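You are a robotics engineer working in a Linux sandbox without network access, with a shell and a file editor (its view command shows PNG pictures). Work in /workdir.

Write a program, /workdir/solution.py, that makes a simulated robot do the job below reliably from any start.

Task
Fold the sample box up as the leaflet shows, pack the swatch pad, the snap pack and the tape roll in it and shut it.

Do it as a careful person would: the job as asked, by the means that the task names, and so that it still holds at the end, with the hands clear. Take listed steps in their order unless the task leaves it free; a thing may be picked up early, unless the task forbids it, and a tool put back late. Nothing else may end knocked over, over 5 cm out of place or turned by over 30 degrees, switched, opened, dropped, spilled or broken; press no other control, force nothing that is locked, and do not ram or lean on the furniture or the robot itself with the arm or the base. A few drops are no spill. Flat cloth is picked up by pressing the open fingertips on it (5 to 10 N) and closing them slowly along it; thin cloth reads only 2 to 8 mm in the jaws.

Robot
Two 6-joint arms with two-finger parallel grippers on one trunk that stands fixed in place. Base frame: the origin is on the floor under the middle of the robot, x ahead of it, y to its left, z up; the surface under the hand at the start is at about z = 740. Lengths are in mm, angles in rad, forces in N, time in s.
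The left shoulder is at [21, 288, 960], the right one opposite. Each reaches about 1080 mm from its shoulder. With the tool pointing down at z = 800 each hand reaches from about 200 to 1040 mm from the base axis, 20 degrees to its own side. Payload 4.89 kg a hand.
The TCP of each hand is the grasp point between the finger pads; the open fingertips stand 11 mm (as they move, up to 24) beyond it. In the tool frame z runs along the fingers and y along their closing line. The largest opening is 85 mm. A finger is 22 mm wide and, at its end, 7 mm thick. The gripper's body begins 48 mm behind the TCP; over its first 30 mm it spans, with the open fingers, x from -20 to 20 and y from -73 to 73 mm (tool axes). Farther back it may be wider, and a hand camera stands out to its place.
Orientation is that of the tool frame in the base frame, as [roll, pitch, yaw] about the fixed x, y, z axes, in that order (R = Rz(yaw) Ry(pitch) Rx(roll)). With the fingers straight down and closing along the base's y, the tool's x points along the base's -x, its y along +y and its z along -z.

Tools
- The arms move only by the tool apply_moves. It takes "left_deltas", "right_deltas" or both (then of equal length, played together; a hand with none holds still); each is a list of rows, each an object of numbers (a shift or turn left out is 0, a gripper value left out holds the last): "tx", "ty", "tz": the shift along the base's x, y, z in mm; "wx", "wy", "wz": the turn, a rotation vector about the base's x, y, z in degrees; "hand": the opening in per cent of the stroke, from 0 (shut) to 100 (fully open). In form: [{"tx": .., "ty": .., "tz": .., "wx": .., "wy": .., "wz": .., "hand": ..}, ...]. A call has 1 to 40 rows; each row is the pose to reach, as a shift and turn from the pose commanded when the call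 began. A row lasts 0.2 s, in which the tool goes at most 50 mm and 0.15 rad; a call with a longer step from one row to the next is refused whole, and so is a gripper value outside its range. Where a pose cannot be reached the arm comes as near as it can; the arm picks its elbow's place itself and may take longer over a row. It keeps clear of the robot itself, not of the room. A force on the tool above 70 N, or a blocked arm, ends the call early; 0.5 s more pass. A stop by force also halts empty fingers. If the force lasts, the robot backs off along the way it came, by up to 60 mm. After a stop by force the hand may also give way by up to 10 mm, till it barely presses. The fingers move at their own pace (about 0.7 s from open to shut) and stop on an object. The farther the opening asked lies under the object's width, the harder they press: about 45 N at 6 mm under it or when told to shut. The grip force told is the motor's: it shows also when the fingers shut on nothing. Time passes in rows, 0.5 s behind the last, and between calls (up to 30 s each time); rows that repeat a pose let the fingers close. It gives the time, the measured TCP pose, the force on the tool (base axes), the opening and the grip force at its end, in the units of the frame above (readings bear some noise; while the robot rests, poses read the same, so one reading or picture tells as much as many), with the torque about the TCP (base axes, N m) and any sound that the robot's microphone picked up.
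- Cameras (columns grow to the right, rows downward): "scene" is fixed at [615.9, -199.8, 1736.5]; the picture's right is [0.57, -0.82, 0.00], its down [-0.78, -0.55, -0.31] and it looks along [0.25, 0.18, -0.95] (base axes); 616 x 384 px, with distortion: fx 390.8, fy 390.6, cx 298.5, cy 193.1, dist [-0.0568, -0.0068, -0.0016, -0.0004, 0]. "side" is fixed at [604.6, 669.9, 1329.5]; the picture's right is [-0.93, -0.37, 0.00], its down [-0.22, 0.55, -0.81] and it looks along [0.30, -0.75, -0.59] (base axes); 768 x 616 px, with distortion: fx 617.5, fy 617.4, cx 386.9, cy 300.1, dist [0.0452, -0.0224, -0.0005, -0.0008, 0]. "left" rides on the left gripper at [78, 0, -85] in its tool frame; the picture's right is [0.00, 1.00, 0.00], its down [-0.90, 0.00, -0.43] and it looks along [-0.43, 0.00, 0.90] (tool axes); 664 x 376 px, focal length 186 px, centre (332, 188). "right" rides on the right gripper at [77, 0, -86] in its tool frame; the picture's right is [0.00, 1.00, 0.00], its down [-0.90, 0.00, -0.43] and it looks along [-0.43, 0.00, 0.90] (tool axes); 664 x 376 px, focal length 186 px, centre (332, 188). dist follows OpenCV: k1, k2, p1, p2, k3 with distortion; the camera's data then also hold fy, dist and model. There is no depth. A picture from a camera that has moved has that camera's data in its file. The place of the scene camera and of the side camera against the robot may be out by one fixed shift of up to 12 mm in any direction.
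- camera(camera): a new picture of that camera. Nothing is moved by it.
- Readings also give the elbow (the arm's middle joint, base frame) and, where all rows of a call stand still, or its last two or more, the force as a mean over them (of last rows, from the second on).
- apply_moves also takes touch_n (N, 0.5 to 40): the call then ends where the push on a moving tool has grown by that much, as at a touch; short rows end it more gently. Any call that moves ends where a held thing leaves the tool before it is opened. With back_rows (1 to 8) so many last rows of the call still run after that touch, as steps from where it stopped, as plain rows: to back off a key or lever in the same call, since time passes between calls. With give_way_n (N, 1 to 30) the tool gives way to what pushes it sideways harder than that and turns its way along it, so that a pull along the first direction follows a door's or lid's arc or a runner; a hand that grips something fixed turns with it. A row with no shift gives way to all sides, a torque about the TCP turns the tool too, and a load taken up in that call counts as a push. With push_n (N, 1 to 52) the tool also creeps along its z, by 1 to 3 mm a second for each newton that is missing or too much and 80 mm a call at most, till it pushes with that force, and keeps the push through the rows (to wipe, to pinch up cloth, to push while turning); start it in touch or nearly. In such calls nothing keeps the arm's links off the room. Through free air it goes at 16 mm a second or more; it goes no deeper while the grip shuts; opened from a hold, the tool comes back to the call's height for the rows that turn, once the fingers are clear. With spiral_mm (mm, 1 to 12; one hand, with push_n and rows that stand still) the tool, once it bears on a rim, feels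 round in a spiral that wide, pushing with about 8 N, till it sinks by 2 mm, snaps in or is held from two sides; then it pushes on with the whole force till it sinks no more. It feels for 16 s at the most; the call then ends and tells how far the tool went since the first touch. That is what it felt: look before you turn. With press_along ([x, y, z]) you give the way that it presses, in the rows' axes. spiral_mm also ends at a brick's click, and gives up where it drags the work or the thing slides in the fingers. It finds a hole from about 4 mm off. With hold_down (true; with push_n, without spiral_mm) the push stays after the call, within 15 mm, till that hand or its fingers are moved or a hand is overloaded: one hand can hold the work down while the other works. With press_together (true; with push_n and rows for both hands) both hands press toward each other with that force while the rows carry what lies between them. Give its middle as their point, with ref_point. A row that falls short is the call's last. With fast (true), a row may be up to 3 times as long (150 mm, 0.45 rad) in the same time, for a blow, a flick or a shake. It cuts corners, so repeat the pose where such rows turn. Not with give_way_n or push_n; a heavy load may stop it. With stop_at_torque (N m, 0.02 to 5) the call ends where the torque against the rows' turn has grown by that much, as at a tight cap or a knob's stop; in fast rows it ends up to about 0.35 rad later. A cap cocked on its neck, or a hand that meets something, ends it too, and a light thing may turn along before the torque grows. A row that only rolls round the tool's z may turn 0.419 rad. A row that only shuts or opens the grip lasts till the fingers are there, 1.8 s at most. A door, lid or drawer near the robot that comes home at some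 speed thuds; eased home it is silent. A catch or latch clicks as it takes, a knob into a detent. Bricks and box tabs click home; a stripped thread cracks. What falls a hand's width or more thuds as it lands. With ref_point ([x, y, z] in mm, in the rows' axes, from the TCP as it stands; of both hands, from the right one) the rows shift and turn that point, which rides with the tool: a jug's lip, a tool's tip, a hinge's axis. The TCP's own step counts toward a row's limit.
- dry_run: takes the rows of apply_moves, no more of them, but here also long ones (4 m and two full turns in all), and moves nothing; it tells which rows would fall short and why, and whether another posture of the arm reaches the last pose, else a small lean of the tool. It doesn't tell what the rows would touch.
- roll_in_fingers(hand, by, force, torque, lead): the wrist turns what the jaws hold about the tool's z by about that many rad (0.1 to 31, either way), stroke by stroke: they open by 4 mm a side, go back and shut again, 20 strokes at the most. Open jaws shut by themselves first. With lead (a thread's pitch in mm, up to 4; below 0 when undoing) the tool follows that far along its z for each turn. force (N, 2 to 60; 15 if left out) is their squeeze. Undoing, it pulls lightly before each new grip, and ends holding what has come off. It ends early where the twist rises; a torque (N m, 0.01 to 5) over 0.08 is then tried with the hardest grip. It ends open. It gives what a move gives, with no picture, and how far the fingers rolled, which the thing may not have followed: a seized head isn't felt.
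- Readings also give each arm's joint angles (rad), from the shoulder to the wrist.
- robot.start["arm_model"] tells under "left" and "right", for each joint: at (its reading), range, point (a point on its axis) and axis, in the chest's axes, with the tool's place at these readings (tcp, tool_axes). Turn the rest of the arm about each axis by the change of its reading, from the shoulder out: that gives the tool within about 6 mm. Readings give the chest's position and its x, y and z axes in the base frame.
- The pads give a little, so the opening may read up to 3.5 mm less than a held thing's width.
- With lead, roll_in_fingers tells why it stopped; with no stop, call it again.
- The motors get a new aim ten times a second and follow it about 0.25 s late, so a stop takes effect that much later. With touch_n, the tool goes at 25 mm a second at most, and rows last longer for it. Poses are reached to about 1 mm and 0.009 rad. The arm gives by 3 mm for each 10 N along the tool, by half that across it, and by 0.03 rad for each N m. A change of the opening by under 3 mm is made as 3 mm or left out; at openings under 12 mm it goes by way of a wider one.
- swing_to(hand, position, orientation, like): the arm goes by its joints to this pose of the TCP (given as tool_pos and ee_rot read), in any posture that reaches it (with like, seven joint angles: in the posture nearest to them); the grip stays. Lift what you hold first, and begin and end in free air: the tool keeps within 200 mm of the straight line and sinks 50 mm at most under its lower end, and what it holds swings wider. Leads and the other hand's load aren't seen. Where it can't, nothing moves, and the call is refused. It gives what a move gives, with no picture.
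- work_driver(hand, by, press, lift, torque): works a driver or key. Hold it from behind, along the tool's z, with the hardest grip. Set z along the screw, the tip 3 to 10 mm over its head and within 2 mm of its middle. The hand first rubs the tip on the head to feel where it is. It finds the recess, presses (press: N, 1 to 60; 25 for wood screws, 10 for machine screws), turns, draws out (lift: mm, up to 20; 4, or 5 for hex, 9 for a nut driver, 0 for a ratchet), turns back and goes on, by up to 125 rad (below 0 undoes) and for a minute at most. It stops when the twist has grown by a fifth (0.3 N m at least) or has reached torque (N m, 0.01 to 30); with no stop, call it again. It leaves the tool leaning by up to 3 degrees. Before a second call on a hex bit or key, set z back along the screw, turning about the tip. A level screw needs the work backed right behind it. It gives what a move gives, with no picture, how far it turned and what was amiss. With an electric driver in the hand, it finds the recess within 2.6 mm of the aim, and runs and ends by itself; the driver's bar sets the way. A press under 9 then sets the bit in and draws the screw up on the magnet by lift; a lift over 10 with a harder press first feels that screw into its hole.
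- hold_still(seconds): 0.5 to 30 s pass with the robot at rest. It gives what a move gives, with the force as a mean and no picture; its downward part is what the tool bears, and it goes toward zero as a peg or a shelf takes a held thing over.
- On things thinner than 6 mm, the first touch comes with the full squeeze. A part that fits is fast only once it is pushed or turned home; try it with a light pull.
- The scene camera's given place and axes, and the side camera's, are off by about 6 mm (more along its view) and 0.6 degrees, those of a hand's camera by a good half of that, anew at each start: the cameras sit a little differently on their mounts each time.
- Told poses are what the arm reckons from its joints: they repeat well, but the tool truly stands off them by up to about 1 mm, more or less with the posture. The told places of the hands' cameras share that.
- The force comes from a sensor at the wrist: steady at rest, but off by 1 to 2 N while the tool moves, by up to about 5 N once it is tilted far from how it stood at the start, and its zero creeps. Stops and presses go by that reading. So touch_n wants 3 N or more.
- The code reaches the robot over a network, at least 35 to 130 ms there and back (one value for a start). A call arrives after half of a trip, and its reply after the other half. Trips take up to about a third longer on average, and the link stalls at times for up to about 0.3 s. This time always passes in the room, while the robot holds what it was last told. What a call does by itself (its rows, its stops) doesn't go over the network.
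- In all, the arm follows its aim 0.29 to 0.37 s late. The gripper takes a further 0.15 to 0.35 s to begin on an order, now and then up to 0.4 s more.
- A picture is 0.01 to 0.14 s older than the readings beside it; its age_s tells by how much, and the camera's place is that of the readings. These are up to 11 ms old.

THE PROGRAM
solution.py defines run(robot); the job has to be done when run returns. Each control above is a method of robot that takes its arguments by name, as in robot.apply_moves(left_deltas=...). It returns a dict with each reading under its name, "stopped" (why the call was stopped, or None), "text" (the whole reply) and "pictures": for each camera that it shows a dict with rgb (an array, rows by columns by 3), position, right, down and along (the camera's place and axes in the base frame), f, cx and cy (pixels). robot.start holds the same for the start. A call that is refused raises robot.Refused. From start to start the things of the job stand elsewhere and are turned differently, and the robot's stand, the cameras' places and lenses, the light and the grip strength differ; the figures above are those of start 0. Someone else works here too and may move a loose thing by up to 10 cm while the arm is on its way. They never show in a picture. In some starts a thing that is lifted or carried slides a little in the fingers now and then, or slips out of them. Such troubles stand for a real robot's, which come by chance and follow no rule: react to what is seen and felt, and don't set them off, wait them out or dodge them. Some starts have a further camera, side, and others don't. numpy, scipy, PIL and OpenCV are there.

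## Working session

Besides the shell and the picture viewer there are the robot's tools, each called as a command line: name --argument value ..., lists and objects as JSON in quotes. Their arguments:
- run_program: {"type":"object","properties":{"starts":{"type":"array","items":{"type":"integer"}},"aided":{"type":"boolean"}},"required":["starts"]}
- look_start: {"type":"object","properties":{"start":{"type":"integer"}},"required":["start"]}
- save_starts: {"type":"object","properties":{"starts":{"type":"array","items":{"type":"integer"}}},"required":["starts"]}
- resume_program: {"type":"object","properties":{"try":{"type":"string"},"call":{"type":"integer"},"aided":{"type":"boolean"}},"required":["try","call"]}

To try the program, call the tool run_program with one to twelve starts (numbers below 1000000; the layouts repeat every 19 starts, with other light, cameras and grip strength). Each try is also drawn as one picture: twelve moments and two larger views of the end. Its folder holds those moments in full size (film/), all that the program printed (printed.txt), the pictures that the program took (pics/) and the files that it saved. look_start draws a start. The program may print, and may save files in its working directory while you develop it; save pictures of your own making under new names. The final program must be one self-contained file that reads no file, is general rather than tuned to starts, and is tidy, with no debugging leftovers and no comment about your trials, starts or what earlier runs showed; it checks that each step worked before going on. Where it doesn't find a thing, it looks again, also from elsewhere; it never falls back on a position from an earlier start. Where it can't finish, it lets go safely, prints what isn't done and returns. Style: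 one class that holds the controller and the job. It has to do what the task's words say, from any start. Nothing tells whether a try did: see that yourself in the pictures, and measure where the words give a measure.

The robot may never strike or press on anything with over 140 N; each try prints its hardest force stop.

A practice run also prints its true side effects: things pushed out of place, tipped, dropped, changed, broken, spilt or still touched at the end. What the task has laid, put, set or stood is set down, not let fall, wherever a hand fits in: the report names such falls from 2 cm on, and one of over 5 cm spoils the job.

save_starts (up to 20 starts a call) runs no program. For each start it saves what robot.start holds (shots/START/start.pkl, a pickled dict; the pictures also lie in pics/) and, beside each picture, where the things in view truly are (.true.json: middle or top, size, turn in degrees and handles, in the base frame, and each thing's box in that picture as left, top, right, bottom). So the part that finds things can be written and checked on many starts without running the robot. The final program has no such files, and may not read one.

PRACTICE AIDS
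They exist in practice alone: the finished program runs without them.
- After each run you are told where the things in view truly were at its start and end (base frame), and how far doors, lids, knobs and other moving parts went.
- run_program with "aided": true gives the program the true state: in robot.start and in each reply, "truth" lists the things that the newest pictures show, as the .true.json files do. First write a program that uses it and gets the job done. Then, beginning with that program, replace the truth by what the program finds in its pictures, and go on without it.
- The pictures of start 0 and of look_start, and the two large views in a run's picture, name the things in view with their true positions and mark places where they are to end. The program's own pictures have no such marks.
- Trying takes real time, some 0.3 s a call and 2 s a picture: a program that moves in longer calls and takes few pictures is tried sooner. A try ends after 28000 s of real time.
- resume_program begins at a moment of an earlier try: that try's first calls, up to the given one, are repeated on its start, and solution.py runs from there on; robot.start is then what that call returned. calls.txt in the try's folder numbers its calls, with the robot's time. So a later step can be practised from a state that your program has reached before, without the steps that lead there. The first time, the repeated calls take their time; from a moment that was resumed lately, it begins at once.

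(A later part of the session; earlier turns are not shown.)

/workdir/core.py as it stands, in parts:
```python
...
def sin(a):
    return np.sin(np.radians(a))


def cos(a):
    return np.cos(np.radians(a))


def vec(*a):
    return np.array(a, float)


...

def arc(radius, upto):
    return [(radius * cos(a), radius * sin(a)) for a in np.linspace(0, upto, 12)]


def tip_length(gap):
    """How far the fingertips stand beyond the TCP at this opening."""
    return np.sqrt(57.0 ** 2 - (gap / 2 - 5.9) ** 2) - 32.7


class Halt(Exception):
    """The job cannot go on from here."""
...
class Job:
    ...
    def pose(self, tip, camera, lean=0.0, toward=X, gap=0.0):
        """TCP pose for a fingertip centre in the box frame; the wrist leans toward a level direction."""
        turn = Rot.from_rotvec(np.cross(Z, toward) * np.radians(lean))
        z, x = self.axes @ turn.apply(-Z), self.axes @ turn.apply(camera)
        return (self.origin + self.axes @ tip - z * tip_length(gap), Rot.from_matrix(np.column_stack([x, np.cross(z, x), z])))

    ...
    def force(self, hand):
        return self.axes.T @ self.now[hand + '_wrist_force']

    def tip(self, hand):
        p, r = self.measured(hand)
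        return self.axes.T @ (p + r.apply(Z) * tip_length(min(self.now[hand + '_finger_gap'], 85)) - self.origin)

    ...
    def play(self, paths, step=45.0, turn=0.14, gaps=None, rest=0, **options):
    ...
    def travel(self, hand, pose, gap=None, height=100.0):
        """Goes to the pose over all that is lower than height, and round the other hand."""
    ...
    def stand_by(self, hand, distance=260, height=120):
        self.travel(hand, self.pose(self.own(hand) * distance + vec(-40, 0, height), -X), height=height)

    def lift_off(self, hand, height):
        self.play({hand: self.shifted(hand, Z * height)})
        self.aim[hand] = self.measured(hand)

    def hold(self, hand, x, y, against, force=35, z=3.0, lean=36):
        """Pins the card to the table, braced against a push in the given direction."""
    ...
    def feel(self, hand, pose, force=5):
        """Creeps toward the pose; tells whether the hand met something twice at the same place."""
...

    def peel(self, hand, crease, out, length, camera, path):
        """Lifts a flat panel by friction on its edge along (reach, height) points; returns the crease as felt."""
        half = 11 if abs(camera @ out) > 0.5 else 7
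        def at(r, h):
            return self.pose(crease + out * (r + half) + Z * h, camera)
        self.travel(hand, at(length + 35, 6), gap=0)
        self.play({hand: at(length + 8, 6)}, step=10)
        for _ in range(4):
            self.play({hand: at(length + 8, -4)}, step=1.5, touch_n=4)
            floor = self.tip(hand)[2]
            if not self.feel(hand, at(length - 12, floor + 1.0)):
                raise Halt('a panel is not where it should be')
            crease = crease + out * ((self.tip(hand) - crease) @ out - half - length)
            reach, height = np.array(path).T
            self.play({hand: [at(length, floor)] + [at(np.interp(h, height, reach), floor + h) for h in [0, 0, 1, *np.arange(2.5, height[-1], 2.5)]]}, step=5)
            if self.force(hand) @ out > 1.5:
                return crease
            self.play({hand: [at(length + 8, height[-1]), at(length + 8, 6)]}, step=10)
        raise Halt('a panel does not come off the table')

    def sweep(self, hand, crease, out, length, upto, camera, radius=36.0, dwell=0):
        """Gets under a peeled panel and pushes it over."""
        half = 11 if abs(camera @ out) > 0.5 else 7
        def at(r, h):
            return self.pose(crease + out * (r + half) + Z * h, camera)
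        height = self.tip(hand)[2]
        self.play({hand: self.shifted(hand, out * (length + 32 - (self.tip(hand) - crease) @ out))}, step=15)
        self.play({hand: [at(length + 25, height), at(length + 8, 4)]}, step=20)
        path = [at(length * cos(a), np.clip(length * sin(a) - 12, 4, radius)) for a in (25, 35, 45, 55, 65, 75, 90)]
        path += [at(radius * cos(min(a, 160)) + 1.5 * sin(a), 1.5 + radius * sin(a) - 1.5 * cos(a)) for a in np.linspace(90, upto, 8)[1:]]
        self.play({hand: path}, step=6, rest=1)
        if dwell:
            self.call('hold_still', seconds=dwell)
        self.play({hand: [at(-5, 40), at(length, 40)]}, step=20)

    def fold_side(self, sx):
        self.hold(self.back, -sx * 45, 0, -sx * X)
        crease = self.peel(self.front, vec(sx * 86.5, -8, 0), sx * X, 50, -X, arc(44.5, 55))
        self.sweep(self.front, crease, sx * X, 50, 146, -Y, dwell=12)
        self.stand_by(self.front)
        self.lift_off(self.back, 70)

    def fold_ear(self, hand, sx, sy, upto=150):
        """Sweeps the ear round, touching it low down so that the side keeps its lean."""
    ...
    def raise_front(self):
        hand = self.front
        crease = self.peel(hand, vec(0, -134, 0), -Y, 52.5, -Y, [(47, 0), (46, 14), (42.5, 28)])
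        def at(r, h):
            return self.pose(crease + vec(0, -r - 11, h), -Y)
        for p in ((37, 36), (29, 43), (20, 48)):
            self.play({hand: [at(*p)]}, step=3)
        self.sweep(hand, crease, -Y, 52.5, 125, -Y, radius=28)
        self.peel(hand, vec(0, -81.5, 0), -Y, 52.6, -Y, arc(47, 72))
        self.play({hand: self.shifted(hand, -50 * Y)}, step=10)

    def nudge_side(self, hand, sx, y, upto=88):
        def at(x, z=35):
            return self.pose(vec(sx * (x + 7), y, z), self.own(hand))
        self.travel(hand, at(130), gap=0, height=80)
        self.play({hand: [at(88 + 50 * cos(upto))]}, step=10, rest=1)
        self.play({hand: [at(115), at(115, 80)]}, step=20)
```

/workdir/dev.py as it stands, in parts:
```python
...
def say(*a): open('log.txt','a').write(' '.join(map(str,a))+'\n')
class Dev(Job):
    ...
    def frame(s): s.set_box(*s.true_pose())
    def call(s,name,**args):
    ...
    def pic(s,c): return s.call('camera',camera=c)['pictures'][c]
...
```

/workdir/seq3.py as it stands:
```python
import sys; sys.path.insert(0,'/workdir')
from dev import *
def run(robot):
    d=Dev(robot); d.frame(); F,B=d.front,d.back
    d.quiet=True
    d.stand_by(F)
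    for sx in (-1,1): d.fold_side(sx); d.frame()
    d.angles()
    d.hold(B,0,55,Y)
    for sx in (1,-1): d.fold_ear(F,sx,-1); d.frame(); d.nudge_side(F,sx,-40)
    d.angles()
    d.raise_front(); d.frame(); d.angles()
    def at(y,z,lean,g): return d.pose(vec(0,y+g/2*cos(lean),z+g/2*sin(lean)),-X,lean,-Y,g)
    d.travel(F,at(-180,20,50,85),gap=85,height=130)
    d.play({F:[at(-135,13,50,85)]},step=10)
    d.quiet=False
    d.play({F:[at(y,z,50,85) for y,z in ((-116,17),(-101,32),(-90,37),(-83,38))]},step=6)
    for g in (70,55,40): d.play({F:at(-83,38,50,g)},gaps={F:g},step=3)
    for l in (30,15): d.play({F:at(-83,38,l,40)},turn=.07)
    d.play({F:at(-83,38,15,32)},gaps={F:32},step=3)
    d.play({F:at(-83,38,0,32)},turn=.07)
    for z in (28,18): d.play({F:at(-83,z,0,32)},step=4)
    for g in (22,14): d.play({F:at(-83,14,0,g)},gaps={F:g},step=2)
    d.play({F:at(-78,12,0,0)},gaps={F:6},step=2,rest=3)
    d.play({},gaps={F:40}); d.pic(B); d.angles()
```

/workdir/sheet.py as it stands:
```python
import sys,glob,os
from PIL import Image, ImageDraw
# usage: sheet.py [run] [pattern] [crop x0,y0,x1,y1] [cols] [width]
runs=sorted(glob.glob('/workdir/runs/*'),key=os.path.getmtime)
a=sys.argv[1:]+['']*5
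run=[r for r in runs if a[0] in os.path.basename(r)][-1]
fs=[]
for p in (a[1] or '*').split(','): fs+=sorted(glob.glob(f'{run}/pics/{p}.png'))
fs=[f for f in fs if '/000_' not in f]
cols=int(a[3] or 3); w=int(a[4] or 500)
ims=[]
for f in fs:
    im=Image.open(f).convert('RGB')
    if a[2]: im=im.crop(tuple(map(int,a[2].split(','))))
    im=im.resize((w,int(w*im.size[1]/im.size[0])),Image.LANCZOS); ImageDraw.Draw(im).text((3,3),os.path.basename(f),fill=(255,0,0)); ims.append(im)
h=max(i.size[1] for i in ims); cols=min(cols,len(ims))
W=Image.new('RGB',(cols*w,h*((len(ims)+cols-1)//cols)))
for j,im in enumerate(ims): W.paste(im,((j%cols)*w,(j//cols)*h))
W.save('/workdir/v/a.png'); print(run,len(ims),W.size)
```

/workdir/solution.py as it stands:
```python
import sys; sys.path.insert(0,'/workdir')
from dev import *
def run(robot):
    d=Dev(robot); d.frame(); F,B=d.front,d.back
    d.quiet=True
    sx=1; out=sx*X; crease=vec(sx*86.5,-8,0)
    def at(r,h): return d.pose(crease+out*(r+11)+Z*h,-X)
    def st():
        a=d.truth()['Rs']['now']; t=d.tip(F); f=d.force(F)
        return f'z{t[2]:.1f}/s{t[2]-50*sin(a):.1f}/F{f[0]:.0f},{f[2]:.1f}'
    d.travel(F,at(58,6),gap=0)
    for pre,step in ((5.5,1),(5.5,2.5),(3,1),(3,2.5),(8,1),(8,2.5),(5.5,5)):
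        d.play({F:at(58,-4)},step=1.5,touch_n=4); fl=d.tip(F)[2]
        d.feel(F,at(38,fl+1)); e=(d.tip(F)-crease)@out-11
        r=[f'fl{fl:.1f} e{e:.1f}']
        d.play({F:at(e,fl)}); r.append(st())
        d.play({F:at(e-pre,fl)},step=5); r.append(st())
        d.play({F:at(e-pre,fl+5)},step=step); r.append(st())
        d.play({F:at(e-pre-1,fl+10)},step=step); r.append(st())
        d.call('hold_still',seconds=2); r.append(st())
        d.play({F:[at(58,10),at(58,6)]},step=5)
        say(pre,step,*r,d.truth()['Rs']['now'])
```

resume_program --try "032_start5" --call 28 --aided true

```text
start 5: the program ran to its end; ended at 173 s after 65 calls; force stops 0; side effects: trim box is still touched; picture: runs/033_start5/film.png
truly, at the start (base frame, mm): sample box middle [711.0, -153.0, 741.0], turned 1.0 degrees; swatch pad middle [892.0, 331.0, 749.0], turned 13.0 degrees; sample box inside top [710.0, -151.0, 743.0], turned 1.0 degrees; snap pack middle [946.0, -335.0, 749.0], turned -39.0 degrees; tape roll middle [912.0, -209.0, 750.0], turned 45.0 degrees; sample box inner wall middle [713.0, -317.0, 741.0], turned to -0.0 degrees (shut 90.0, open 0.0); sample box left front ear middle [600.0, -262.0, 741.0], turned to -0.0 degrees (shut 90.0, open 0.0); sample box wall top middle [712.0, -289.0, 741.0], turned to -0.0 degrees (shut 90.0, open 0.0); sample box front wall middle [712.0, -260.0, 741.0], turned to -0.0 degrees (shut 90.0, open 0.0); sample box lid flap middle [706.0, 154.0, 741.0], turned to 0.0 degrees (shut 90.0, open 0.0); sample box lid middle [707.0, 57.0, 741.0], turned to 0.0 degrees (shut 90.0, open 0.0); sample box left lid wing middle [606.0, 58.0, 741.0], turned to 0.0 degrees (shut 90.0, open 0.0); sample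 box left side middle [598.0, -154.0, 741.0], turned to 0.0 degrees (shut 90.0, open 0.0); sample box right front ear middle [824.0, -258.0, 741.0], turned to -0.0 degrees (shut 90.0, open 0.0); sample box right lid wing middle [809.0, 61.0, 741.0], turned to 0.0 degrees (shut 90.0, open 0.0); sample box back wall middle [709.0, -45.0, 741.0], turned to -0.0 degrees (shut 90.0, open 0.0)
truly, at the end (base frame, mm): sample box middle [708.0, -152.0, 741.0], turned 0.0 degrees; swatch pad middle [892.0, 331.0, 749.0], turned 13.0 degrees; sample box inside top [708.0, -151.0, 743.0], turned 0.0 degrees; snap pack middle [946.0, -335.0, 749.0], turned -39.0 degrees; tape roll middle [912.0, -209.0, 750.0], turned 45.0 degrees; sample box left side middle [618.0, -152.0, 767.0], turned to 81.9 degrees (shut 90.0, open 0.0); sample box right side middle [820.0, -153.0, 741.0], turned to -0.0 degrees (shut 90.0, open 0.0); sample box left back ear middle [618.0, -45.0, 767.0], turned to -0.7 degrees (shut 90.0, open 0.0); sample box back wall middle [708.0, -45.0, 741.0], turned to 0.0 degrees (shut 90.0, open 0.0); sample box right front ear middle [820.0, -260.0, 742.0], turned to 0.0 degrees (shut 90.0, open 0.0); sample box left front ear middle [617.0, -260.0, 767.0], turned to -0.7 degrees (shut 90.0, open 0.0); sample box right back ear middle [820.0, -46.0, 742.0], turned to 0.0 degrees (shut 90.0, open 0.0); sample box front wall middle [708.0, -260.0, 742.0], turned to 0.0 degrees (shut 90.0, open 0.0); sample box wall top middle [708.0, -289.0, 742.0], turned to -0.0 degrees (shut 90.0, open 0.0); sample box inner wall middle [708.0, -317.0, 742.0], turned to -0.0 degrees (shut 90.0, open 0.0); sample box lid middle [708.0, 57.0, 742.0], turned to -0.0 degrees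 (shut 90.0, open 0.0)
truly, parts that move: sample box inner wall turns from 90 (shut) to 0 (open) degrees: -0 at the start, -0 to -0 on the way, -0 at the end; sample box left front ear turns from 90 (shut) to 0 (open) degrees: -0 at the start, -7.1 to -0 on the way, -0.7 at the end; sample box wall top turns from 90 (shut) to 0 (open) degrees: -0 at the start, -0 to -0 on the way, -0 at the end; sample box front wall turns from 90 (shut) to 0 (open) degrees: -0 at the start, -0 to 0.1 on the way, 0 at the end; sample box lid flap turns from 90 (shut) to 0 (open) degrees: 0 at the start, 0 to 0 on the way, 0 at the end; sample box lid turns from 90 (shut) to 0 (open) degrees: 0 at the start, 0 to 0 on the way, -0 at the end; sample box left lid wing turns from 90 (shut) to 0 (open) degrees: 0 at the start, 0 to 0 on the way, 0 at the end; sample box left side turns from 90 (shut) to 0 (open) degrees: 0 at the start, 0 to 138 on the way, 81.9 at the end
```

```bash
cd /workdir && ./L
```

```text
/workdir/runs/033_start5
5.5 1 fl-0.1 e50.9 z-0.4/s-0.5/F-0,0.5 z1.8/s-0.1/F15,0.6 z6.7/s-0.1/F15,-0.9 z11.3/s0.1/F15,-1.3 z11.3/s0.1/F14,-1.2 -0.0
5.5 2.5 fl-0.1 e50.9 z-0.2/s-0.2/F2,1.4 z1.2/s-0.1/F17,0.1 z5.4/s0.0/F15,-1.0 z10.7/s0.3/F16,-0.5 z10.7/s0.3/F16,-0.4 0.0
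3 1 fl-0.3 e50.8 z-0.1/s-0.4/F0,0.1 z0.2/s-0.2/F8,0.2 z4.8/s-0.4/F9,-1.3 z9.5/s9.5/F0,-0.2 z9.5/s9.5/F-0,-0.4 0.0
3 2.5 fl0.0 e50.9 z-0.1/s-0.1/F3,-0.1 z0.2/s-0.1/F9,-0.3 z4.6/s0.1/F9,-1.1 z10.4/s0.2/F11,-1.6 z10.4/s0.2/F11,-1.7 0.0
8 1 fl-0.2 e51.0 z0.2/s-0.1/F3,-0.1 z2.0/s0.1/F21,0.1 z6.5/s-0.0/F19,-0.8 z11.8/s0.3/F20,0.5 z11.8/s0.3/F19,0.5 -0.0
8 2.5 fl-0.2 e49.8 z-0.3/s-0.5/F1,0.7 z1.8/s-0.2/F23,0.2 z6.2/s0.1/F19,-0.1 z11.8/s0.3/F19,-0.3 z11.8/s0.3/F18,0.0 -0.0
5.5 5 fl-0.2 e49.3 z-0.4/s-0.5/F3,1.0 z1.4/s-0.2/F15,0.4 z6.0/s0.1/F15,-1.2 z10.5/s-0.1/F16,-1.3 z10.5/s-0.1/F17,-0.9 -0.0
```

```bash
cd /workdir && python3 - <<'E'
s=open('core.py').read()
a=s.index("    def peel(self"); b=s.index("    def sweep(self")
s=s[:a]+'''    def peel(self, hand, crease, out, length, camera, upto, press=3.5):
        """Lifts a flat panel by friction on its edge, with the fingers' narrow side; returns the crease as felt."""
        def at(r, h):
            return self.pose(crease + out * (r + 11) + Z * h, camera)
        self.travel(hand, at(length + 35, 6), gap=0)
        self.play({hand: at(length + 8, 6)}, step=10)
        for attempt in range(8):
            self.play({hand: at(length + 8, -4)}, step=1.5, touch_n=4)
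            floor = self.tip(hand)[2]
            if not self.feel(hand, at(length - 12, floor + 1.0)):
                raise Halt('a panel is not where it should be')
            error = (self.tip(hand) - crease) @ out - 11.5 - length
            crease = crease + out * (np.clip(error, -1, 1) if attempt else error)
            angles = np.r_[0, 0, 0, 3, np.linspace(8, upto, int(upto / 6))]
            radii = length - np.interp(angles, [10, 38], [5, press])
            self.play({hand: [at(length, floor)] + [at(r * cos(a), floor + r * sin(a)) for a, r in zip(angles, radii)]}, step=8)
            if self.force(hand) @ out > 1.2:
                return crease
            self.play({hand: [at(length + 8, length), at(length + 8, 6)]}, step=15)
        raise Halt('a panel does not come off the table')

'''+s[b:]
s=s.replace("50, -X, arc(44.5, 55))","50, -X, 55)")
a=s.index("        crease = self.peel(hand, vec(0, -134"); b=s.index("        self.sweep(hand, crease, -Y, 52.5")
s=s[:a]+"        crease = self.peel(hand, vec(0, -134, 0), -Y, 52.5, -Y, 68, press=0.7)\n"+s[b:]
s=s.replace("52.6, -Y, arc(47, 72))","52.6, -Y, 72)")
a=s.index("def arc("); b=s.index("def tip_length")
s=s[:a]+s[b:]
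open('core.py','w').write(s)
E
cp seq3.py solution.py
```

```text
(no output)
```

run_program --starts '[5]' --aided true

```text
start 5: the program ran to its end; ended at 300 s after 131 calls; force stops 0; side effects: trim box is still touched; trim box inner is still touched; picture: runs/034_start5/film.png
truly, at the start (base frame, mm): sample box middle [711.0, -153.0, 741.0], turned 1.0 degrees; swatch pad middle [892.0, 331.0, 749.0], turned 13.0 degrees; sample box inside top [710.0, -151.0, 743.0], turned 1.0 degrees; snap pack middle [946.0, -335.0, 749.0], turned -39.0 degrees; tape roll middle [912.0, -209.0, 750.0], turned 45.0 degrees; sample box inner wall middle [713.0, -317.0, 741.0], turned to -0.0 degrees (shut 90.0, open 0.0); sample box left front ear middle [600.0, -262.0, 741.0], turned to -0.0 degrees (shut 90.0, open 0.0); sample box wall top middle [712.0, -289.0, 741.0], turned to -0.0 degrees (shut 90.0, open 0.0); sample box front wall middle [712.0, -260.0, 741.0], turned to -0.0 degrees (shut 90.0, open 0.0); sample box lid flap middle [706.0, 154.0, 741.0], turned to 0.0 degrees (shut 90.0, open 0.0); sample box lid middle [707.0, 57.0, 741.0], turned to 0.0 degrees (shut 90.0, open 0.0); sample box left lid wing middle [606.0, 58.0, 741.0], turned to 0.0 degrees (shut 90.0, open 0.0); sample box left side middle [598.0, -154.0, 741.0], turned to 0.0 degrees (shut 90.0, open 0.0); sample box right front ear middle [824.0, -258.0, 741.0], turned to -0.0 degrees (shut 90.0, open 0.0); sample box right lid wing middle [809.0, 61.0, 741.0], turned to 0.0 degrees (shut 90.0, open 0.0); sample box back wall middle [709.0, -45.0, 741.0], turned to -0.0 degrees (shut 90.0, open 0.0)
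truly, at the end (base frame, mm): sample box middle [711.0, -151.0, 741.0], turned 0.0 degrees; swatch pad middle [892.0, 331.0, 749.0], turned 13.0 degrees; sample box inside top [711.0, -149.0, 743.0], turned 0.0 degrees; snap pack middle [946.0, -335.0, 749.0], turned -39.0 degrees; tape roll middle [912.0, -209.0, 750.0], turned 45.0 degrees; sample box wall top middle [711.0, -231.0, 793.0], turned to 85.2 degrees (shut 90.0, open 0.0); sample box inner wall middle [711.0, -214.0, 773.0], turned to 62.1 degrees (shut 90.0, open 0.0); sample box front wall middle [711.0, -234.0, 767.0], turned to 87.7 degrees (shut 90.0, open 0.0); sample box back wall middle [710.0, -44.0, 741.0], turned to 0.0 degrees (shut 90.0, open 0.0); sample box right front ear middle [768.0, -229.0, 767.0], turned to 89.5 degrees (shut 90.0, open 0.0); sample box left front ear middle [654.0, -230.0, 767.0], turned to 89.5 degrees (shut 90.0, open 0.0); sample box left back ear middle [623.0, -45.0, 767.0], turned to -0.6 degrees (shut 90.0, open 0.0); sample box right back ear middle [797.0, -44.0, 767.0], turned to -0.8 degrees (shut 90.0, open 0.0); sample box left side middle [624.0, -152.0, 767.0], turned to 90.3 degrees (shut 90.0, open 0.0); sample box right side middle [797.0, -151.0, 767.0], turned to 90.3 degrees (shut 90.0, open 0.0); sample box lid middle [709.0, 58.0, 741.0], turned to -0.0 degrees (shut 90.0, open 0.0)
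truly, parts that move: sample box inner wall turns from 90 (shut) to 0 (open) degrees: -0 at the start, -0.4 to 74.4 on the way, 62.1 at the end; sample box left front ear turns from 90 (shut) to 0 (open) degrees: -0 at the start, -7.8 to 143.4 on the way, 89.5 at the end; sample box wall top turns from 90 (shut) to 0 (open) degrees: -0 at the start, -0.6 to 108.6 on the way, 85.2 at the end; sample box front wall turns from 90 (shut) to 0 (open) degrees: -0 at the start, -0 to 91.2 on the way, 87.7 at the end; sample box lid flap turns from 90 (shut) to 0 (open) degrees: 0 at the start, 0 to 0 on the way, 0 at the end; sample box lid turns from 90 (shut) to 0 (open) degrees: 0 at the start, 0 to 0 on the way, -0 at the end; sample box left lid wing turns from 90 (shut) to 0 (open) degrees: 0 at the start, 0 to 0 on the way, 0 at the end; sample box left side turns from 90 (shut) to 0 (open) degrees: 0 at the start, 0 to 138.3 on the way, 90.3 at the end
```

```bash
cd /workdir && ./FL 70 95;  ./L | sed 's/ [lr]\[[^]]*\]F\[[^]]*\]//'
```

```text
70 R[51 -102 81]F[0 0 -1]
71 R[137 -40 80]F[0 0 0]
72 R[137 -41 35]F[1 0 0]
73 R[99 -40 35]F[8 0 0] Rs=92
74 R[122 -41 80]F[0 0 0] Rs=82
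75 R[123 -41 99]F[0 0 0]
76 R[-118 -105 101]F[0 0 0]
77 R[-117 -105 8]F[0 0 0]
78 R[-53 -106 8]F[0 -1 0] Lfe=69
79 R[-59 -58 20]F[1 0 0] Lfe=143 Ls=74
80 hold
81 R[-50 -102 9]F[0 0 0] Lfe=85
82 R[-51 -102 80]F[0 0 0]
83 R[-137 -40 80]F[0 0 0]
84 R[-138 -40 34]F[0 0 1]
85 R[-99 -40 34]F[-8 1 0] Ls=92
86 R[-122 -41 80]F[0 0 0] Ls=82
87 R[-122 -41 99]F[0 0 0]
88 R[0 -233 100]F[0 1 0]
89 R[0 -233 6]F[0 0 0]
90 R[0 -206 5]F[0 0 0]
91 R[0 -206 0]F[0 0 2] STOP touch
92 R[0 -199 0]F[0 -1 0] STOP touch
93 R[0 -199 0]F[0 -1 0] STOP touch
94 R[0 -165 48]F[0 0 0]
95 R[1 -207 6]F[0 0 0]
/workdir/runs/034_start5
ANG Ls=82 Rs=81
ANG Lfe=85 Rfe=85 Ls=82 Rs=82
ANG IW=3 WT=54 FW=34 Lfe=85 Rfe=85 Ls=82 Rs=81
117 R[1 -56 71]F[-2 -5 -1]g85 WT=53 FW=86 Rfe=91 Lfe=91
118 R[1 -61 66]F[-1 -3 0]g71 WT=51
119 R[1 -66 60]F[-1 -2 0]g55 WT=52
120 R[1 -70 53]F[-2 -3 1]g39 WT=56 IW=5 FW=88 Rfe=95 Lfe=94
121 R[1 -67 51]F[-4 -4 7]g39 WT=63 IW=14 FW=91 Rfe=100 Lfe=99 Ls=84 Rs=84
122 R[2 -64 46]F[-1 -1 6]g39 WT=83 IW=12 Ls=89 Rs=89
123 R[1 -68 45]F[0 0 4]g32 WT=89 FW=88 Rfe=95 Lfe=95
124 R[2 -67 42]F[-2 0 3]g32 WT=98 FW=90 Ls=91 Rs=91 STOP stopped in row 4 (right hand): the held thing left the tool; the commanded pose is now the measured one
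125 R[1 -67 30]F[1 1 5]g32 IW=34 Rfe=93 Lfe=93
126 R[1 -67 20]F[2 0 5]g32 IW=45
127 R[1 -71 17]F[-2 1 7]g24 IW=58 Rfe=91 Lfe=91
128 R[1 -73 17]F[1 8 6]g21 WT=93 IW=68
129 R[0 -74 17]F[-2 12 12]g20 WT=89 IW=74
130 R[1 -73 19]F[1 2 1]g40 WT=85 IW=62 FW=88
131 cameleft
ANG IW=62 WT=85 FW=88 Lfe=90 Rfe=90 Ls=90 Rs=90
```

```bash
cd /workdir && python3 sheet.py 034 '*left*' 150,60,520,376 1 1000; ls runs/034_start5/film; tail -8 runs/034_start5/calls.txt | cut -c1-200
```

```text
/workdir/runs/034_start5 1 (1000, 854)
00_0s.png
01_17s.png
02_33s.png
03_50s.png
04_78s.png
05_97s.png
06_110s.png
07_145s.png
08_184s.png
09_217s.png
10_256s.png
11_300s.png
124 289.9 s apply_moves
125 291.4 s apply_moves
126 292.7 s apply_moves
127 294.2 s apply_moves
128 296.2 s apply_moves
129 297.9 s apply_moves
130 300.2 s apply_moves
131 300.4 s camera
```

View /workdir/v/a.png

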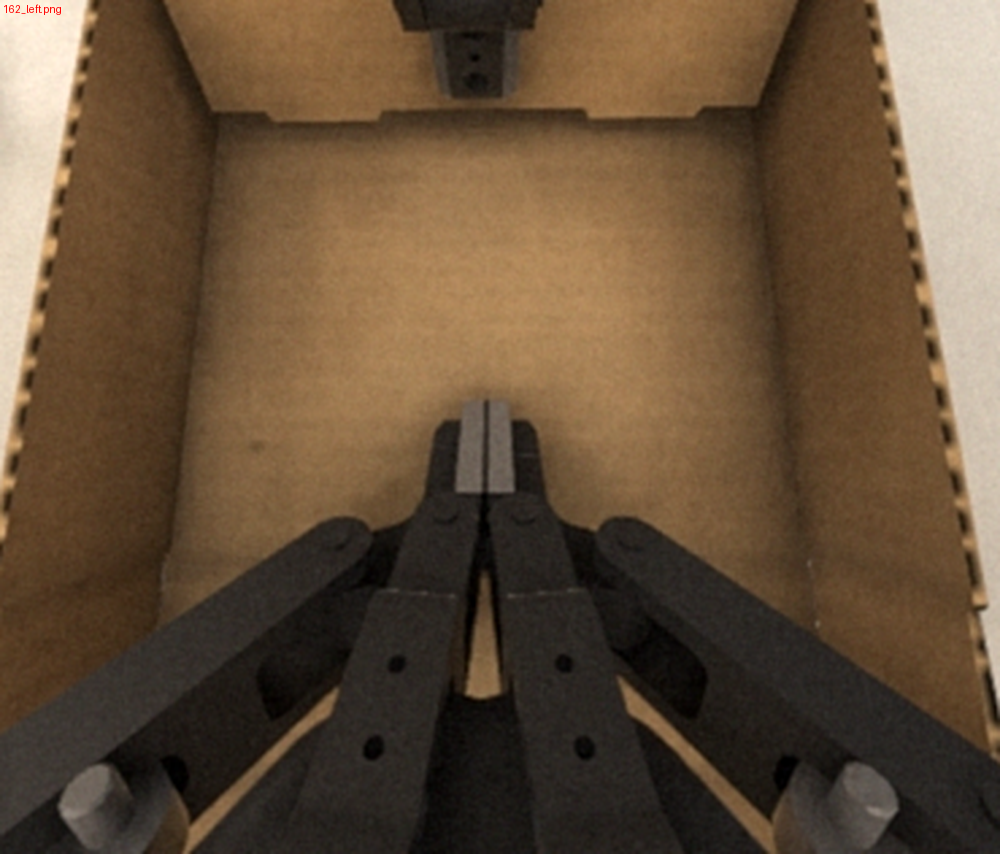

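```bash
cd /workdir && cat > solution.py <<'E'
import sys; sys.path.insert(0,'/workdir')
from dev import *
def run(robot):
    d=Dev(robot); d.frame(); F,B=d.front,d.back; d.fine=1
    def at(y,z,lean=0,x=0): return d.pose(vec(x,y,z),-X,lean,-Y,10)
    d.play({F:at(-72,19)},gaps={F:30},step=2)
    d.play({F:at(-73,19)},gaps={F:0},step=2,rest=5); say(d.now[F+'_grip_force'])
    d.play({F:at(-76,19)},step=1,rest=2)
    d.play({F:at(-76,22)},step=1,rest=2)
    d.play({F:at(-76,25)},step=1,rest=2)
    d.play({F:at(-80,25)},step=1,rest=2)
    d.play({F:at(-84,20)},step=1,rest=2); d.pic(B)
    d.play({F:at(-78,14)},step=1,rest=2); d.pic(B)
    d.play({},gaps={F:40}); d.pic(B); d.angles()
E
```

```text
(no output)
```

resume_program --try "034_start5" --call 130 --aided true

```text
start 5: the program ran to its end; ended at 319 s after 12 calls; force stops 0; side effects: trim box is still touched; picture: runs/035_start5/film.png
truly, at the start (base frame, mm): sample box middle [711.0, -153.0, 741.0], turned 1.0 degrees; swatch pad middle [892.0, 331.0, 749.0], turned 13.0 degrees; sample box inside top [710.0, -151.0, 743.0], turned 1.0 degrees; snap pack middle [946.0, -335.0, 749.0], turned -39.0 degrees; tape roll middle [912.0, -209.0, 750.0], turned 45.0 degrees; sample box inner wall middle [713.0, -317.0, 741.0], turned to -0.0 degrees (shut 90.0, open 0.0); sample box left front ear middle [600.0, -262.0, 741.0], turned to -0.0 degrees (shut 90.0, open 0.0); sample box wall top middle [712.0, -289.0, 741.0], turned to -0.0 degrees (shut 90.0, open 0.0); sample box front wall middle [712.0, -260.0, 741.0], turned to -0.0 degrees (shut 90.0, open 0.0); sample box lid flap middle [706.0, 154.0, 741.0], turned to 0.0 degrees (shut 90.0, open 0.0); sample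 box lid middle [707.0, 57.0, 741.0], turned to 0.0 degrees (shut 90.0, open 0.0); sample box left lid wing middle [606.0, 58.0, 741.0], turned to 0.0 degrees (shut 90.0, open 0.0); sample box left side middle [598.0, -154.0, 741.0], turned to 0.0 degrees (shut 90.0, open 0.0); sample box right front ear middle [824.0, -258.0, 741.0], turned to -0.0 degrees (shut 90.0, open 0.0); sample box right lid wing middle [809.0, 61.0, 741.0], turned to 0.0 degrees (shut 90.0, open 0.0); sample box back wall middle [709.0, -45.0, 741.0], turned to -0.0 degrees (shut 90.0, open 0.0)
truly, at the end (base frame, mm): sample box middle [710.0, -155.0, 741.0], turned 0.0 degrees; swatch pad middle [892.0, 331.0, 749.0], turned 13.0 degrees; sample box inside top [710.0, -153.0, 743.0], turned 0.0 degrees; snap pack middle [946.0, -335.0, 749.0], turned -39.0 degrees; tape roll middle [912.0, -209.0, 750.0], turned 45.0 degrees; sample box inner wall middle [710.0, -229.0, 769.0], turned to 103.0 degrees (shut 90.0, open 0.0); sample box front wall middle [710.0, -236.0, 767.0], turned to 89.6 degrees (shut 90.0, open 0.0); sample box wall top middle [710.0, -233.0, 793.0], turned to 76.0 degrees (shut 90.0, open 0.0); sample box back wall middle [710.0, -47.0, 741.0], turned to 0.0 degrees (shut 90.0, open 0.0); sample box left front ear middle [652.0, -233.0, 768.0], turned to 89.6 degrees (shut 90.0, open 0.0); sample box right front ear middle [768.0, -233.0, 768.0], turned to 89.6 degrees (shut 90.0, open 0.0); sample box left back ear middle [622.0, -48.0, 767.0], turned to -0.6 degrees (shut 90.0, open 0.0); sample box right back ear middle [797.0, -47.0, 767.0], turned to -0.8 degrees (shut 90.0, open 0.0); sample box left side middle [623.0, -155.0, 767.0], turned to 88.5 degrees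 (shut 90.0, open 0.0); sample box right side middle [797.0, -154.0, 767.0], turned to 88.5 degrees (shut 90.0, open 0.0); sample box lid middle [709.0, 55.0, 742.0], turned to -0.0 degrees (shut 90.0, open 0.0)
truly, parts that move: sample box inner wall turns from 90 (shut) to 0 (open) degrees: -0 at the start, -0.4 to 107.9 on the way, 103 at the end; sample box left front ear turns from 90 (shut) to 0 (open) degrees: -0 at the start, -7.8 to 143.4 on the way, 89.6 at the end; sample box wall top turns from 90 (shut) to 0 (open) degrees: -0 at the start, -0.6 to 108.6 on the way, 76 at the end; sample box front wall turns from 90 (shut) to 0 (open) degrees: -0 at the start, -0 to 91.2 on the way, 89.6 at the end; sample box lid flap turns from 90 (shut) to 0 (open) degrees: 0 at the start, 0 to 0 on the way, 0 at the end; sample box lid turns from 90 (shut) to 0 (open) degrees: 0 at the start, 0 to 0 on the way, -0 at the end; sample box left lid wing turns from 90 (shut) to 0 (open) degrees: 0 at the start, 0 to 0 on the way, 0 at the end; sample box left side turns from 90 (shut) to 0 (open) degrees: 0 at the start, 0 to 138.3 on the way, 88.5 at the end
```

```bash
cd /workdir && ./L | sed 's/ [lr]\[[^]]*\]F\[[^]]*\]//'
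```

```text
/workdir/runs/035_start5
1 R[-0.9 -76.4 13.6]F[1 3 2]g31 FW=89 IW=71 WT=91 Lfe=90 Rfe=90 Ls=90 Rs=90
2 R[-0.9 -78.1 14.5]F[-2 1 5]g9 IW=108 FW=90 WT=72 Ls=88 Rs=88
30.6
3 R[-0.9 -78.4 14.4]F[0 9 3]g9
4 R[-1.1 -78.9 14.4]F[2 7 -1]g9
5 R[-1.3 -78.7 15.1]F[2 6 -6]g9
6 R[-1.9 -80.1 15.4]F[1 14 -7]g9 box(-1,-2,-0.3)
7 R[-1.5 -81.5 14.5]F[-1 22 3]g9 box(-1,-3,-0.1)
8 cameleft box(-1,-3,-0.1)
9 R[-1.5 -81.6 14.3]F[-4 6 12]g9 box(-1,-3,-0.1) IW=106 WT=74
10 cameleft box(-1,-3,-0.1)
11 R[-1.2 -81.2 15.6]F[0 0 0]g40 box(-1,-3,-0.1) IW=103 WT=76
12 cameleft box(-1,-3,-0.1)
ANG FW=90 IW=103 WT=76 Lfe=90 Rfe=90 Ls=88 Rs=88
```

```bash
cd /workdir && cat > solution.py <<'E'
import sys; sys.path.insert(0,'/workdir')
from dev import *
def run(robot):
    d=Dev(robot); d.frame(); F,B=d.front,d.back; d.fine=1
    def at(y,z,lean=0,x=0): return d.pose(vec(x,y,z),-X,lean,-Y,10)
    d.play({F:at(-72,19)},gaps={F:30},step=2)
    d.play({F:at(-73,19)},gaps={F:0},step=2,rest=5); say(d.now['text'][-700:]); say(list(d.now))
    d.play({},gaps={F:30}); d.call('hold_still',seconds=5); d.pic(B)
    d.play({F:at(-78,80)}); d.play({F:at(-78,64)},gaps={F:0},rest=3)
    d.play({F:at(-78,45)},step=2,touch_n=5)
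    d.play({F:[d.aim[F]]*4},push_n=25); say(d.now['text'][-300:])
    d.lift_off(F,60); d.call('hold_still',seconds=5); d.pic(B); d.angles()
E
```

```text
(no output)
```

resume_program --try "034_start5" --call 130 --aided true

```text
start 5: the program ran to its end; ended at 325 s after 12 calls; force stops 0; side effects: trim box is still touched; picture: runs/036_start5/film.png
truly, at the start (base frame, mm): sample box middle [711.0, -153.0, 741.0], turned 1.0 degrees; swatch pad middle [892.0, 331.0, 749.0], turned 13.0 degrees; sample box inside top [710.0, -151.0, 743.0], turned 1.0 degrees; snap pack middle [946.0, -335.0, 749.0], turned -39.0 degrees; tape roll middle [912.0, -209.0, 750.0], turned 45.0 degrees; sample box inner wall middle [713.0, -317.0, 741.0], turned to -0.0 degrees (shut 90.0, open 0.0); sample box left front ear middle [600.0, -262.0, 741.0], turned to -0.0 degrees (shut 90.0, open 0.0); sample box wall top middle [712.0, -289.0, 741.0], turned to -0.0 degrees (shut 90.0, open 0.0); sample box front wall middle [712.0, -260.0, 741.0], turned to -0.0 degrees (shut 90.0, open 0.0); sample box lid flap middle [706.0, 154.0, 741.0], turned to 0.0 degrees (shut 90.0, open 0.0); sample box lid middle [707.0, 57.0, 741.0], turned to 0.0 degrees (shut 90.0, open 0.0); sample box left lid wing middle [606.0, 58.0, 741.0], turned to 0.0 degrees (shut 90.0, open 0.0); sample box left side middle [598.0, -154.0, 741.0], turned to 0.0 degrees (shut 90.0, open 0.0); sample box right front ear middle [824.0, -258.0, 741.0], turned to -0.0 degrees (shut 90.0, open 0.0); sample box right lid wing middle [809.0, 61.0, 741.0], turned to 0.0 degrees (shut 90.0, open 0.0); sample box back wall middle [709.0, -45.0, 741.0], turned to -0.0 degrees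 (shut 90.0, open 0.0)
truly, at the end (base frame, mm): sample box middle [711.0, -152.0, 741.0], turned 0.0 degrees; swatch pad middle [892.0, 331.0, 749.0], turned 13.0 degrees; sample box inside top [711.0, -150.0, 743.0], turned 0.0 degrees; snap pack middle [946.0, -335.0, 749.0], turned -39.0 degrees; tape roll middle [912.0, -209.0, 750.0], turned 45.0 degrees; sample box back wall middle [710.0, -44.0, 742.0], turned to 0.0 degrees (shut 90.0, open 0.0); sample box wall top middle [711.0, -230.0, 793.0], turned to 80.5 degrees (shut 90.0, open 0.0); sample box inner wall middle [711.0, -226.0, 768.0], turned to 98.6 degrees (shut 90.0, open 0.0); sample box left back ear middle [622.0, -45.0, 767.0], turned to -0.6 degrees (shut 90.0, open 0.0); sample box front wall middle [711.0, -233.0, 767.0], turned to 89.5 degrees (shut 90.0, open 0.0); sample box right back ear middle [797.0, -44.0, 767.0], turned to -0.8 degrees (shut 90.0, open 0.0); sample box left side middle [623.0, -152.0, 767.0], turned to 88.7 degrees (shut 90.0, open 0.0); sample box right side middle [798.0, -151.0, 767.0], turned to 88.7 degrees (shut 90.0, open 0.0); sample box left front ear middle [653.0, -230.0, 768.0], turned to 89.6 degrees (shut 90.0, open 0.0); sample box right front ear middle [769.0, -230.0, 768.0], turned to 89.6 degrees (shut 90.0, open 0.0); sample box lid middle [709.0, 58.0, 742.0], turned to -0.0 degrees (shut 90.0, open 0.0)
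truly, parts that move: sample box inner wall turns from 90 (shut) to 0 (open) degrees: -0 at the start, -0 to 109.2 on the way, 98.6 at the end; sample box left front ear turns from 90 (shut) to 0 (open) degrees: -0 at the start, -0 to 89.9 on the way, 89.6 at the end; sample box wall top turns from 90 (shut) to 0 (open) degrees: -0 at the start, -0 to 90.7 on the way, 80.5 at the end; sample box front wall turns from 90 (shut) to 0 (open) degrees: -0 at the start, -0 to 90.4 on the way, 89.5 at the end; sample box lid flap turns from 90 (shut) to 0 (open) degrees: 0 at the start, 0 to 0 on the way, 0 at the end; sample box lid turns from 90 (shut) to 0 (open) degrees: 0 at the start, 0 to 0 on the way, -0 at the end; sample box left lid wing turns from 90 (shut) to 0 (open) degrees: 0 at the start, 0 to 0 on the way, 0 at the end; sample box left side turns from 90 (shut) to 0 (open) degrees: 0 at the start, 0 to 90.3 on the way, 88.7 at the end
```

```bash
cd /workdir && ./L | sed 's/ [lr]\[[^]]*\]F\[[^]]*\]//'; python3 sheet.py 036 '*left*' 200,40,480,160 1 1000
```

```text
/workdir/runs/036_start5
1 R[-0.8 -76.5 13.6]F[1 3 2]g31 FW=89 IW=71 WT=91 Lfe=90 Ls=90 Rs=90
2 R[-0.9 -78.3 14.6]F[-1 -2 5]g9 IW=109 FW=90 WT=71 Ls=88 Rs=88
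th: 35
left_torque: [-0.32, -0.22, 0.12]
left_finger_gap: 0.0
left_grip_force: 20.7
left_joint angles: [0.332, 0.962, 0.0, 1.363, 2.574, 0.969, 1.977]
left_elbow: [387.0, 300.0, 1202.8]
right_tool_pos: [710.2, -229.2, 778.9]
right_ee_rot: [-3.124, -0.002, -3.136]
right_wrist_force: [-1.4, -1.6, 5.0]
right_mean force: [-1.17, -1.47, 5.48]
right_torque: [0.13, -0.22, 0.01]
right_finger_gap: 9.2
right_grip_force: 30.6
right_joint angles: [0.093, 0.705, 0.0, 1.599, 2.3, 1.587, 0.086]
right_elbow: [334.1, -387.9, 1283.1]
right joints allow a turn about the tool's z of: [2.967, -3.142]
chest position: [-0.7, -0.1, 960.0]
chest axes: [[1.0, 0.0, 0.0009], [0.0, 1.0, -0.0001], [-0.0009, 0.0001, 1.0]]
['stopped', 'text', 'time_s', 'left_tool_pos', 'left_ee_rot', 'left_wrist_force', 'left_mean force', 'left_still pressing with', 'left_torque', 'left_finger_gap', 'left_grip_force', 'left_joint angles', 'left_elbow', 'right_tool_pos', 'right_ee_rot', 'right_wrist_force', 'right_mean force', 'right_torque', 'right_finger_gap', 'right_grip_force', 'right_joint angles', 'right_elbow', "right joints allow a turn about the tool's z of", 'chest position', 'chest axes', 'truth', 'pictures']
3 R[-0.7 -78.5 15.4]F[0 1 0]g30 IW=103 WT=76
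4 hold IW=101 WT=78
5 cameleft Rfe=90
6 R[-0.7 -82.9 73.8]F[0 0 0]g30
7 R[-1.4 -83.4 57.7]F[0 0 0]
8 R[-1. -82.6 54.4]F[1 0 1] WT=80 IW=99 STOP touch
9 R[-1.3 -82.3 53.5]F[-5 1 25] [heard: click, click]
ght_joint angles: [0.089, 0.648, 0.0, 1.585, 2.227, 1.593, 0.082]
right_elbow: [315.1, -390.0, 1299.0]
right joints allow a turn about the tool's z of: [2.967, -3.142]
chest position: [-1.4, 0.4, 959.9]
chest axes: [[1.0, 0.0, 0.0015], [0.0, 1.0, -0.0003], [-0.0015, 0.0003, 1.0]]
heard: click, click
10 R[-0.9 -83.7 102.2]F[0 0 -1]
11 hold
12 cameleft
ANG FW=90 IW=99 WT=80 Lfe=90 Ls=89 Rs=89 Rfe=90
/workdir/runs/036_start5 2 (1000, 856)
```

View /workdir/v/a.png

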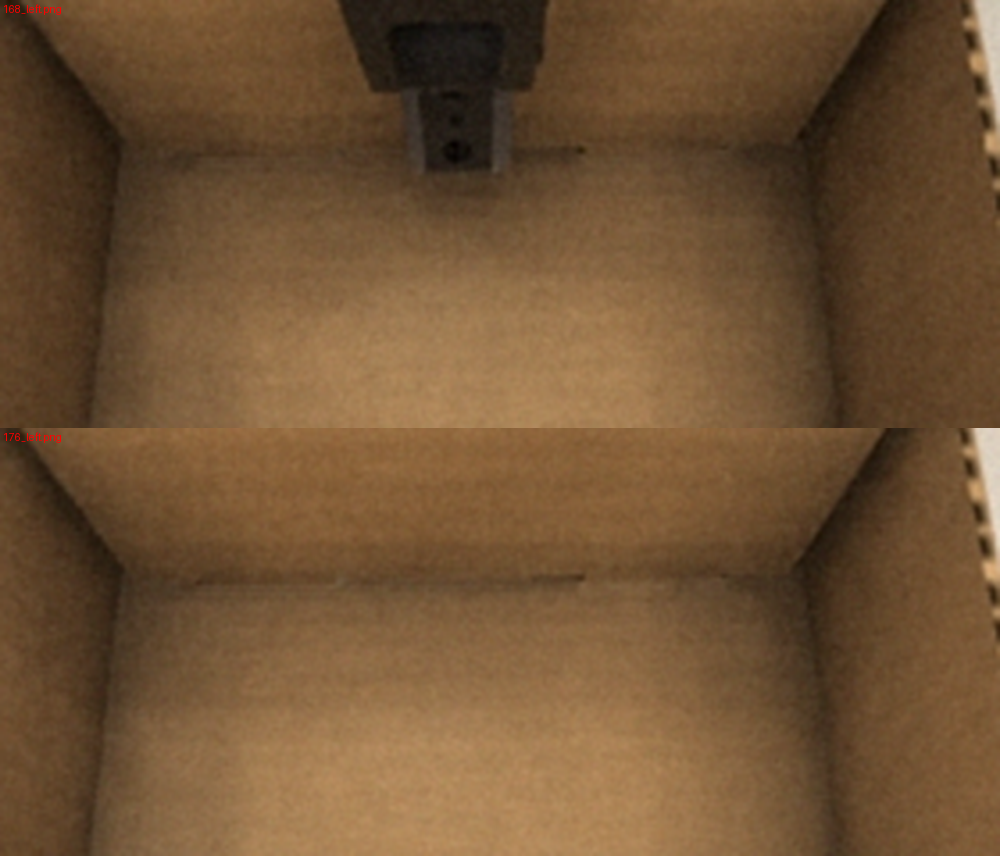

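```bash
cd /workdir
cat >> core.py <<'E'

    def roll_front(self):
        """One finger stands the front wall up while the other rolls the inner wall over the ears."""
        hand = self.front
        def at(y, z, lean, gap):
            return self.pose(vec(0, y + gap / 2 * cos(lean), z + gap / 2 * sin(lean)), -X, lean, -Y, gap)
        self.travel(hand, at(-180, 20, 50, 85), gap=85, height=130)
        self.play({hand: at(-135, 13, 50, 85)}, step=10)
        self.play({hand: [at(y, z, 50, 85) for y, z in ((-116, 17), (-101, 32), (-90, 37), (-83, 38))]}, step=6)
        for z, lean, gap in ((38, 50, 70), (38, 50, 55), (38, 50, 40), (38, 15, 40), (38, 15, 32), (38, 0, 32), (16, 0, 32), (14, 0, 22)):
            for _ in range(3):
                if self.play({hand: at(-83, z, lean, gap)}, gaps={hand: gap}, step=3, turn=0.07):
                    break
        self.play({hand: at(-83, 14, 0, 10)}, gaps={hand: 0}, step=2, rest=6)
        self.call('hold_still', seconds=4)
        self.play({}, gaps={hand: 30})
        self.play({hand: at(-83, 66, 0, 10)}, step=15)
        self.play({}, gaps={hand: 0})
        self.play({hand: at(-83, 45, 0, 10)}, step=2, touch_n=5)
        self.play({hand: [self.aim[hand]] * 4}, push_n=30, hold_down=True)

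    def crease_wing(self, sx, upto=160):
        self.hold(self.front, -sx * 45, 205, -sx * X)
        crease = self.peel(self.back, vec(sx * 82, 224, 0), sx * X, 40, -X, 55)
        self.sweep(self.back, crease, sx * X, 40, upto, Y, radius=28, dwell=10)
        self.stand_by(self.back, 420)
        self.lift_off(self.front, 70)

    def crease_flap(self, upto=110):
        self.hold(self.front, 0, 205, -Y)
        crease = self.peel(self.back, vec(0, 285.7, 0), Y, 41.8, Y, 55)
        self.sweep(self.back, crease, Y, 41.8, upto, Y, radius=30)
        self.stand_by(self.back, 420)
        self.lift_off(self.front, 70)
E
cat > solution.py <<'E'
import sys; sys.path.insert(0,'/workdir')
from dev import *
def run(robot):
    d=Dev(robot); d.frame(); F,B=d.front,d.back
    d.quiet=True
    d.stand_by(F)
    for sx in (-1,1): d.fold_side(sx); d.frame()
    d.hold(B,0,55,Y)
    for sx in (1,-1): d.fold_ear(F,sx,-1); d.frame(); d.nudge_side(F,sx,-40)
    d.raise_front(); d.frame(); d.angles()
    d.roll_front(); d.angles(); say(d.n)
    d.lift_off(B,70); d.frame()
    for sx in (1,-1): d.fold_ear(B,sx,1,158); d.frame(); d.angles()
    d.stand_by(B,420); d.lift_off(F,50); say(d.n)
    for sx in (1,-1): d.frame(); d.crease_wing(sx)
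    say(d.n); d.frame(); d.crease_flap(); d.angles()
E
```

```text
(no output)
```

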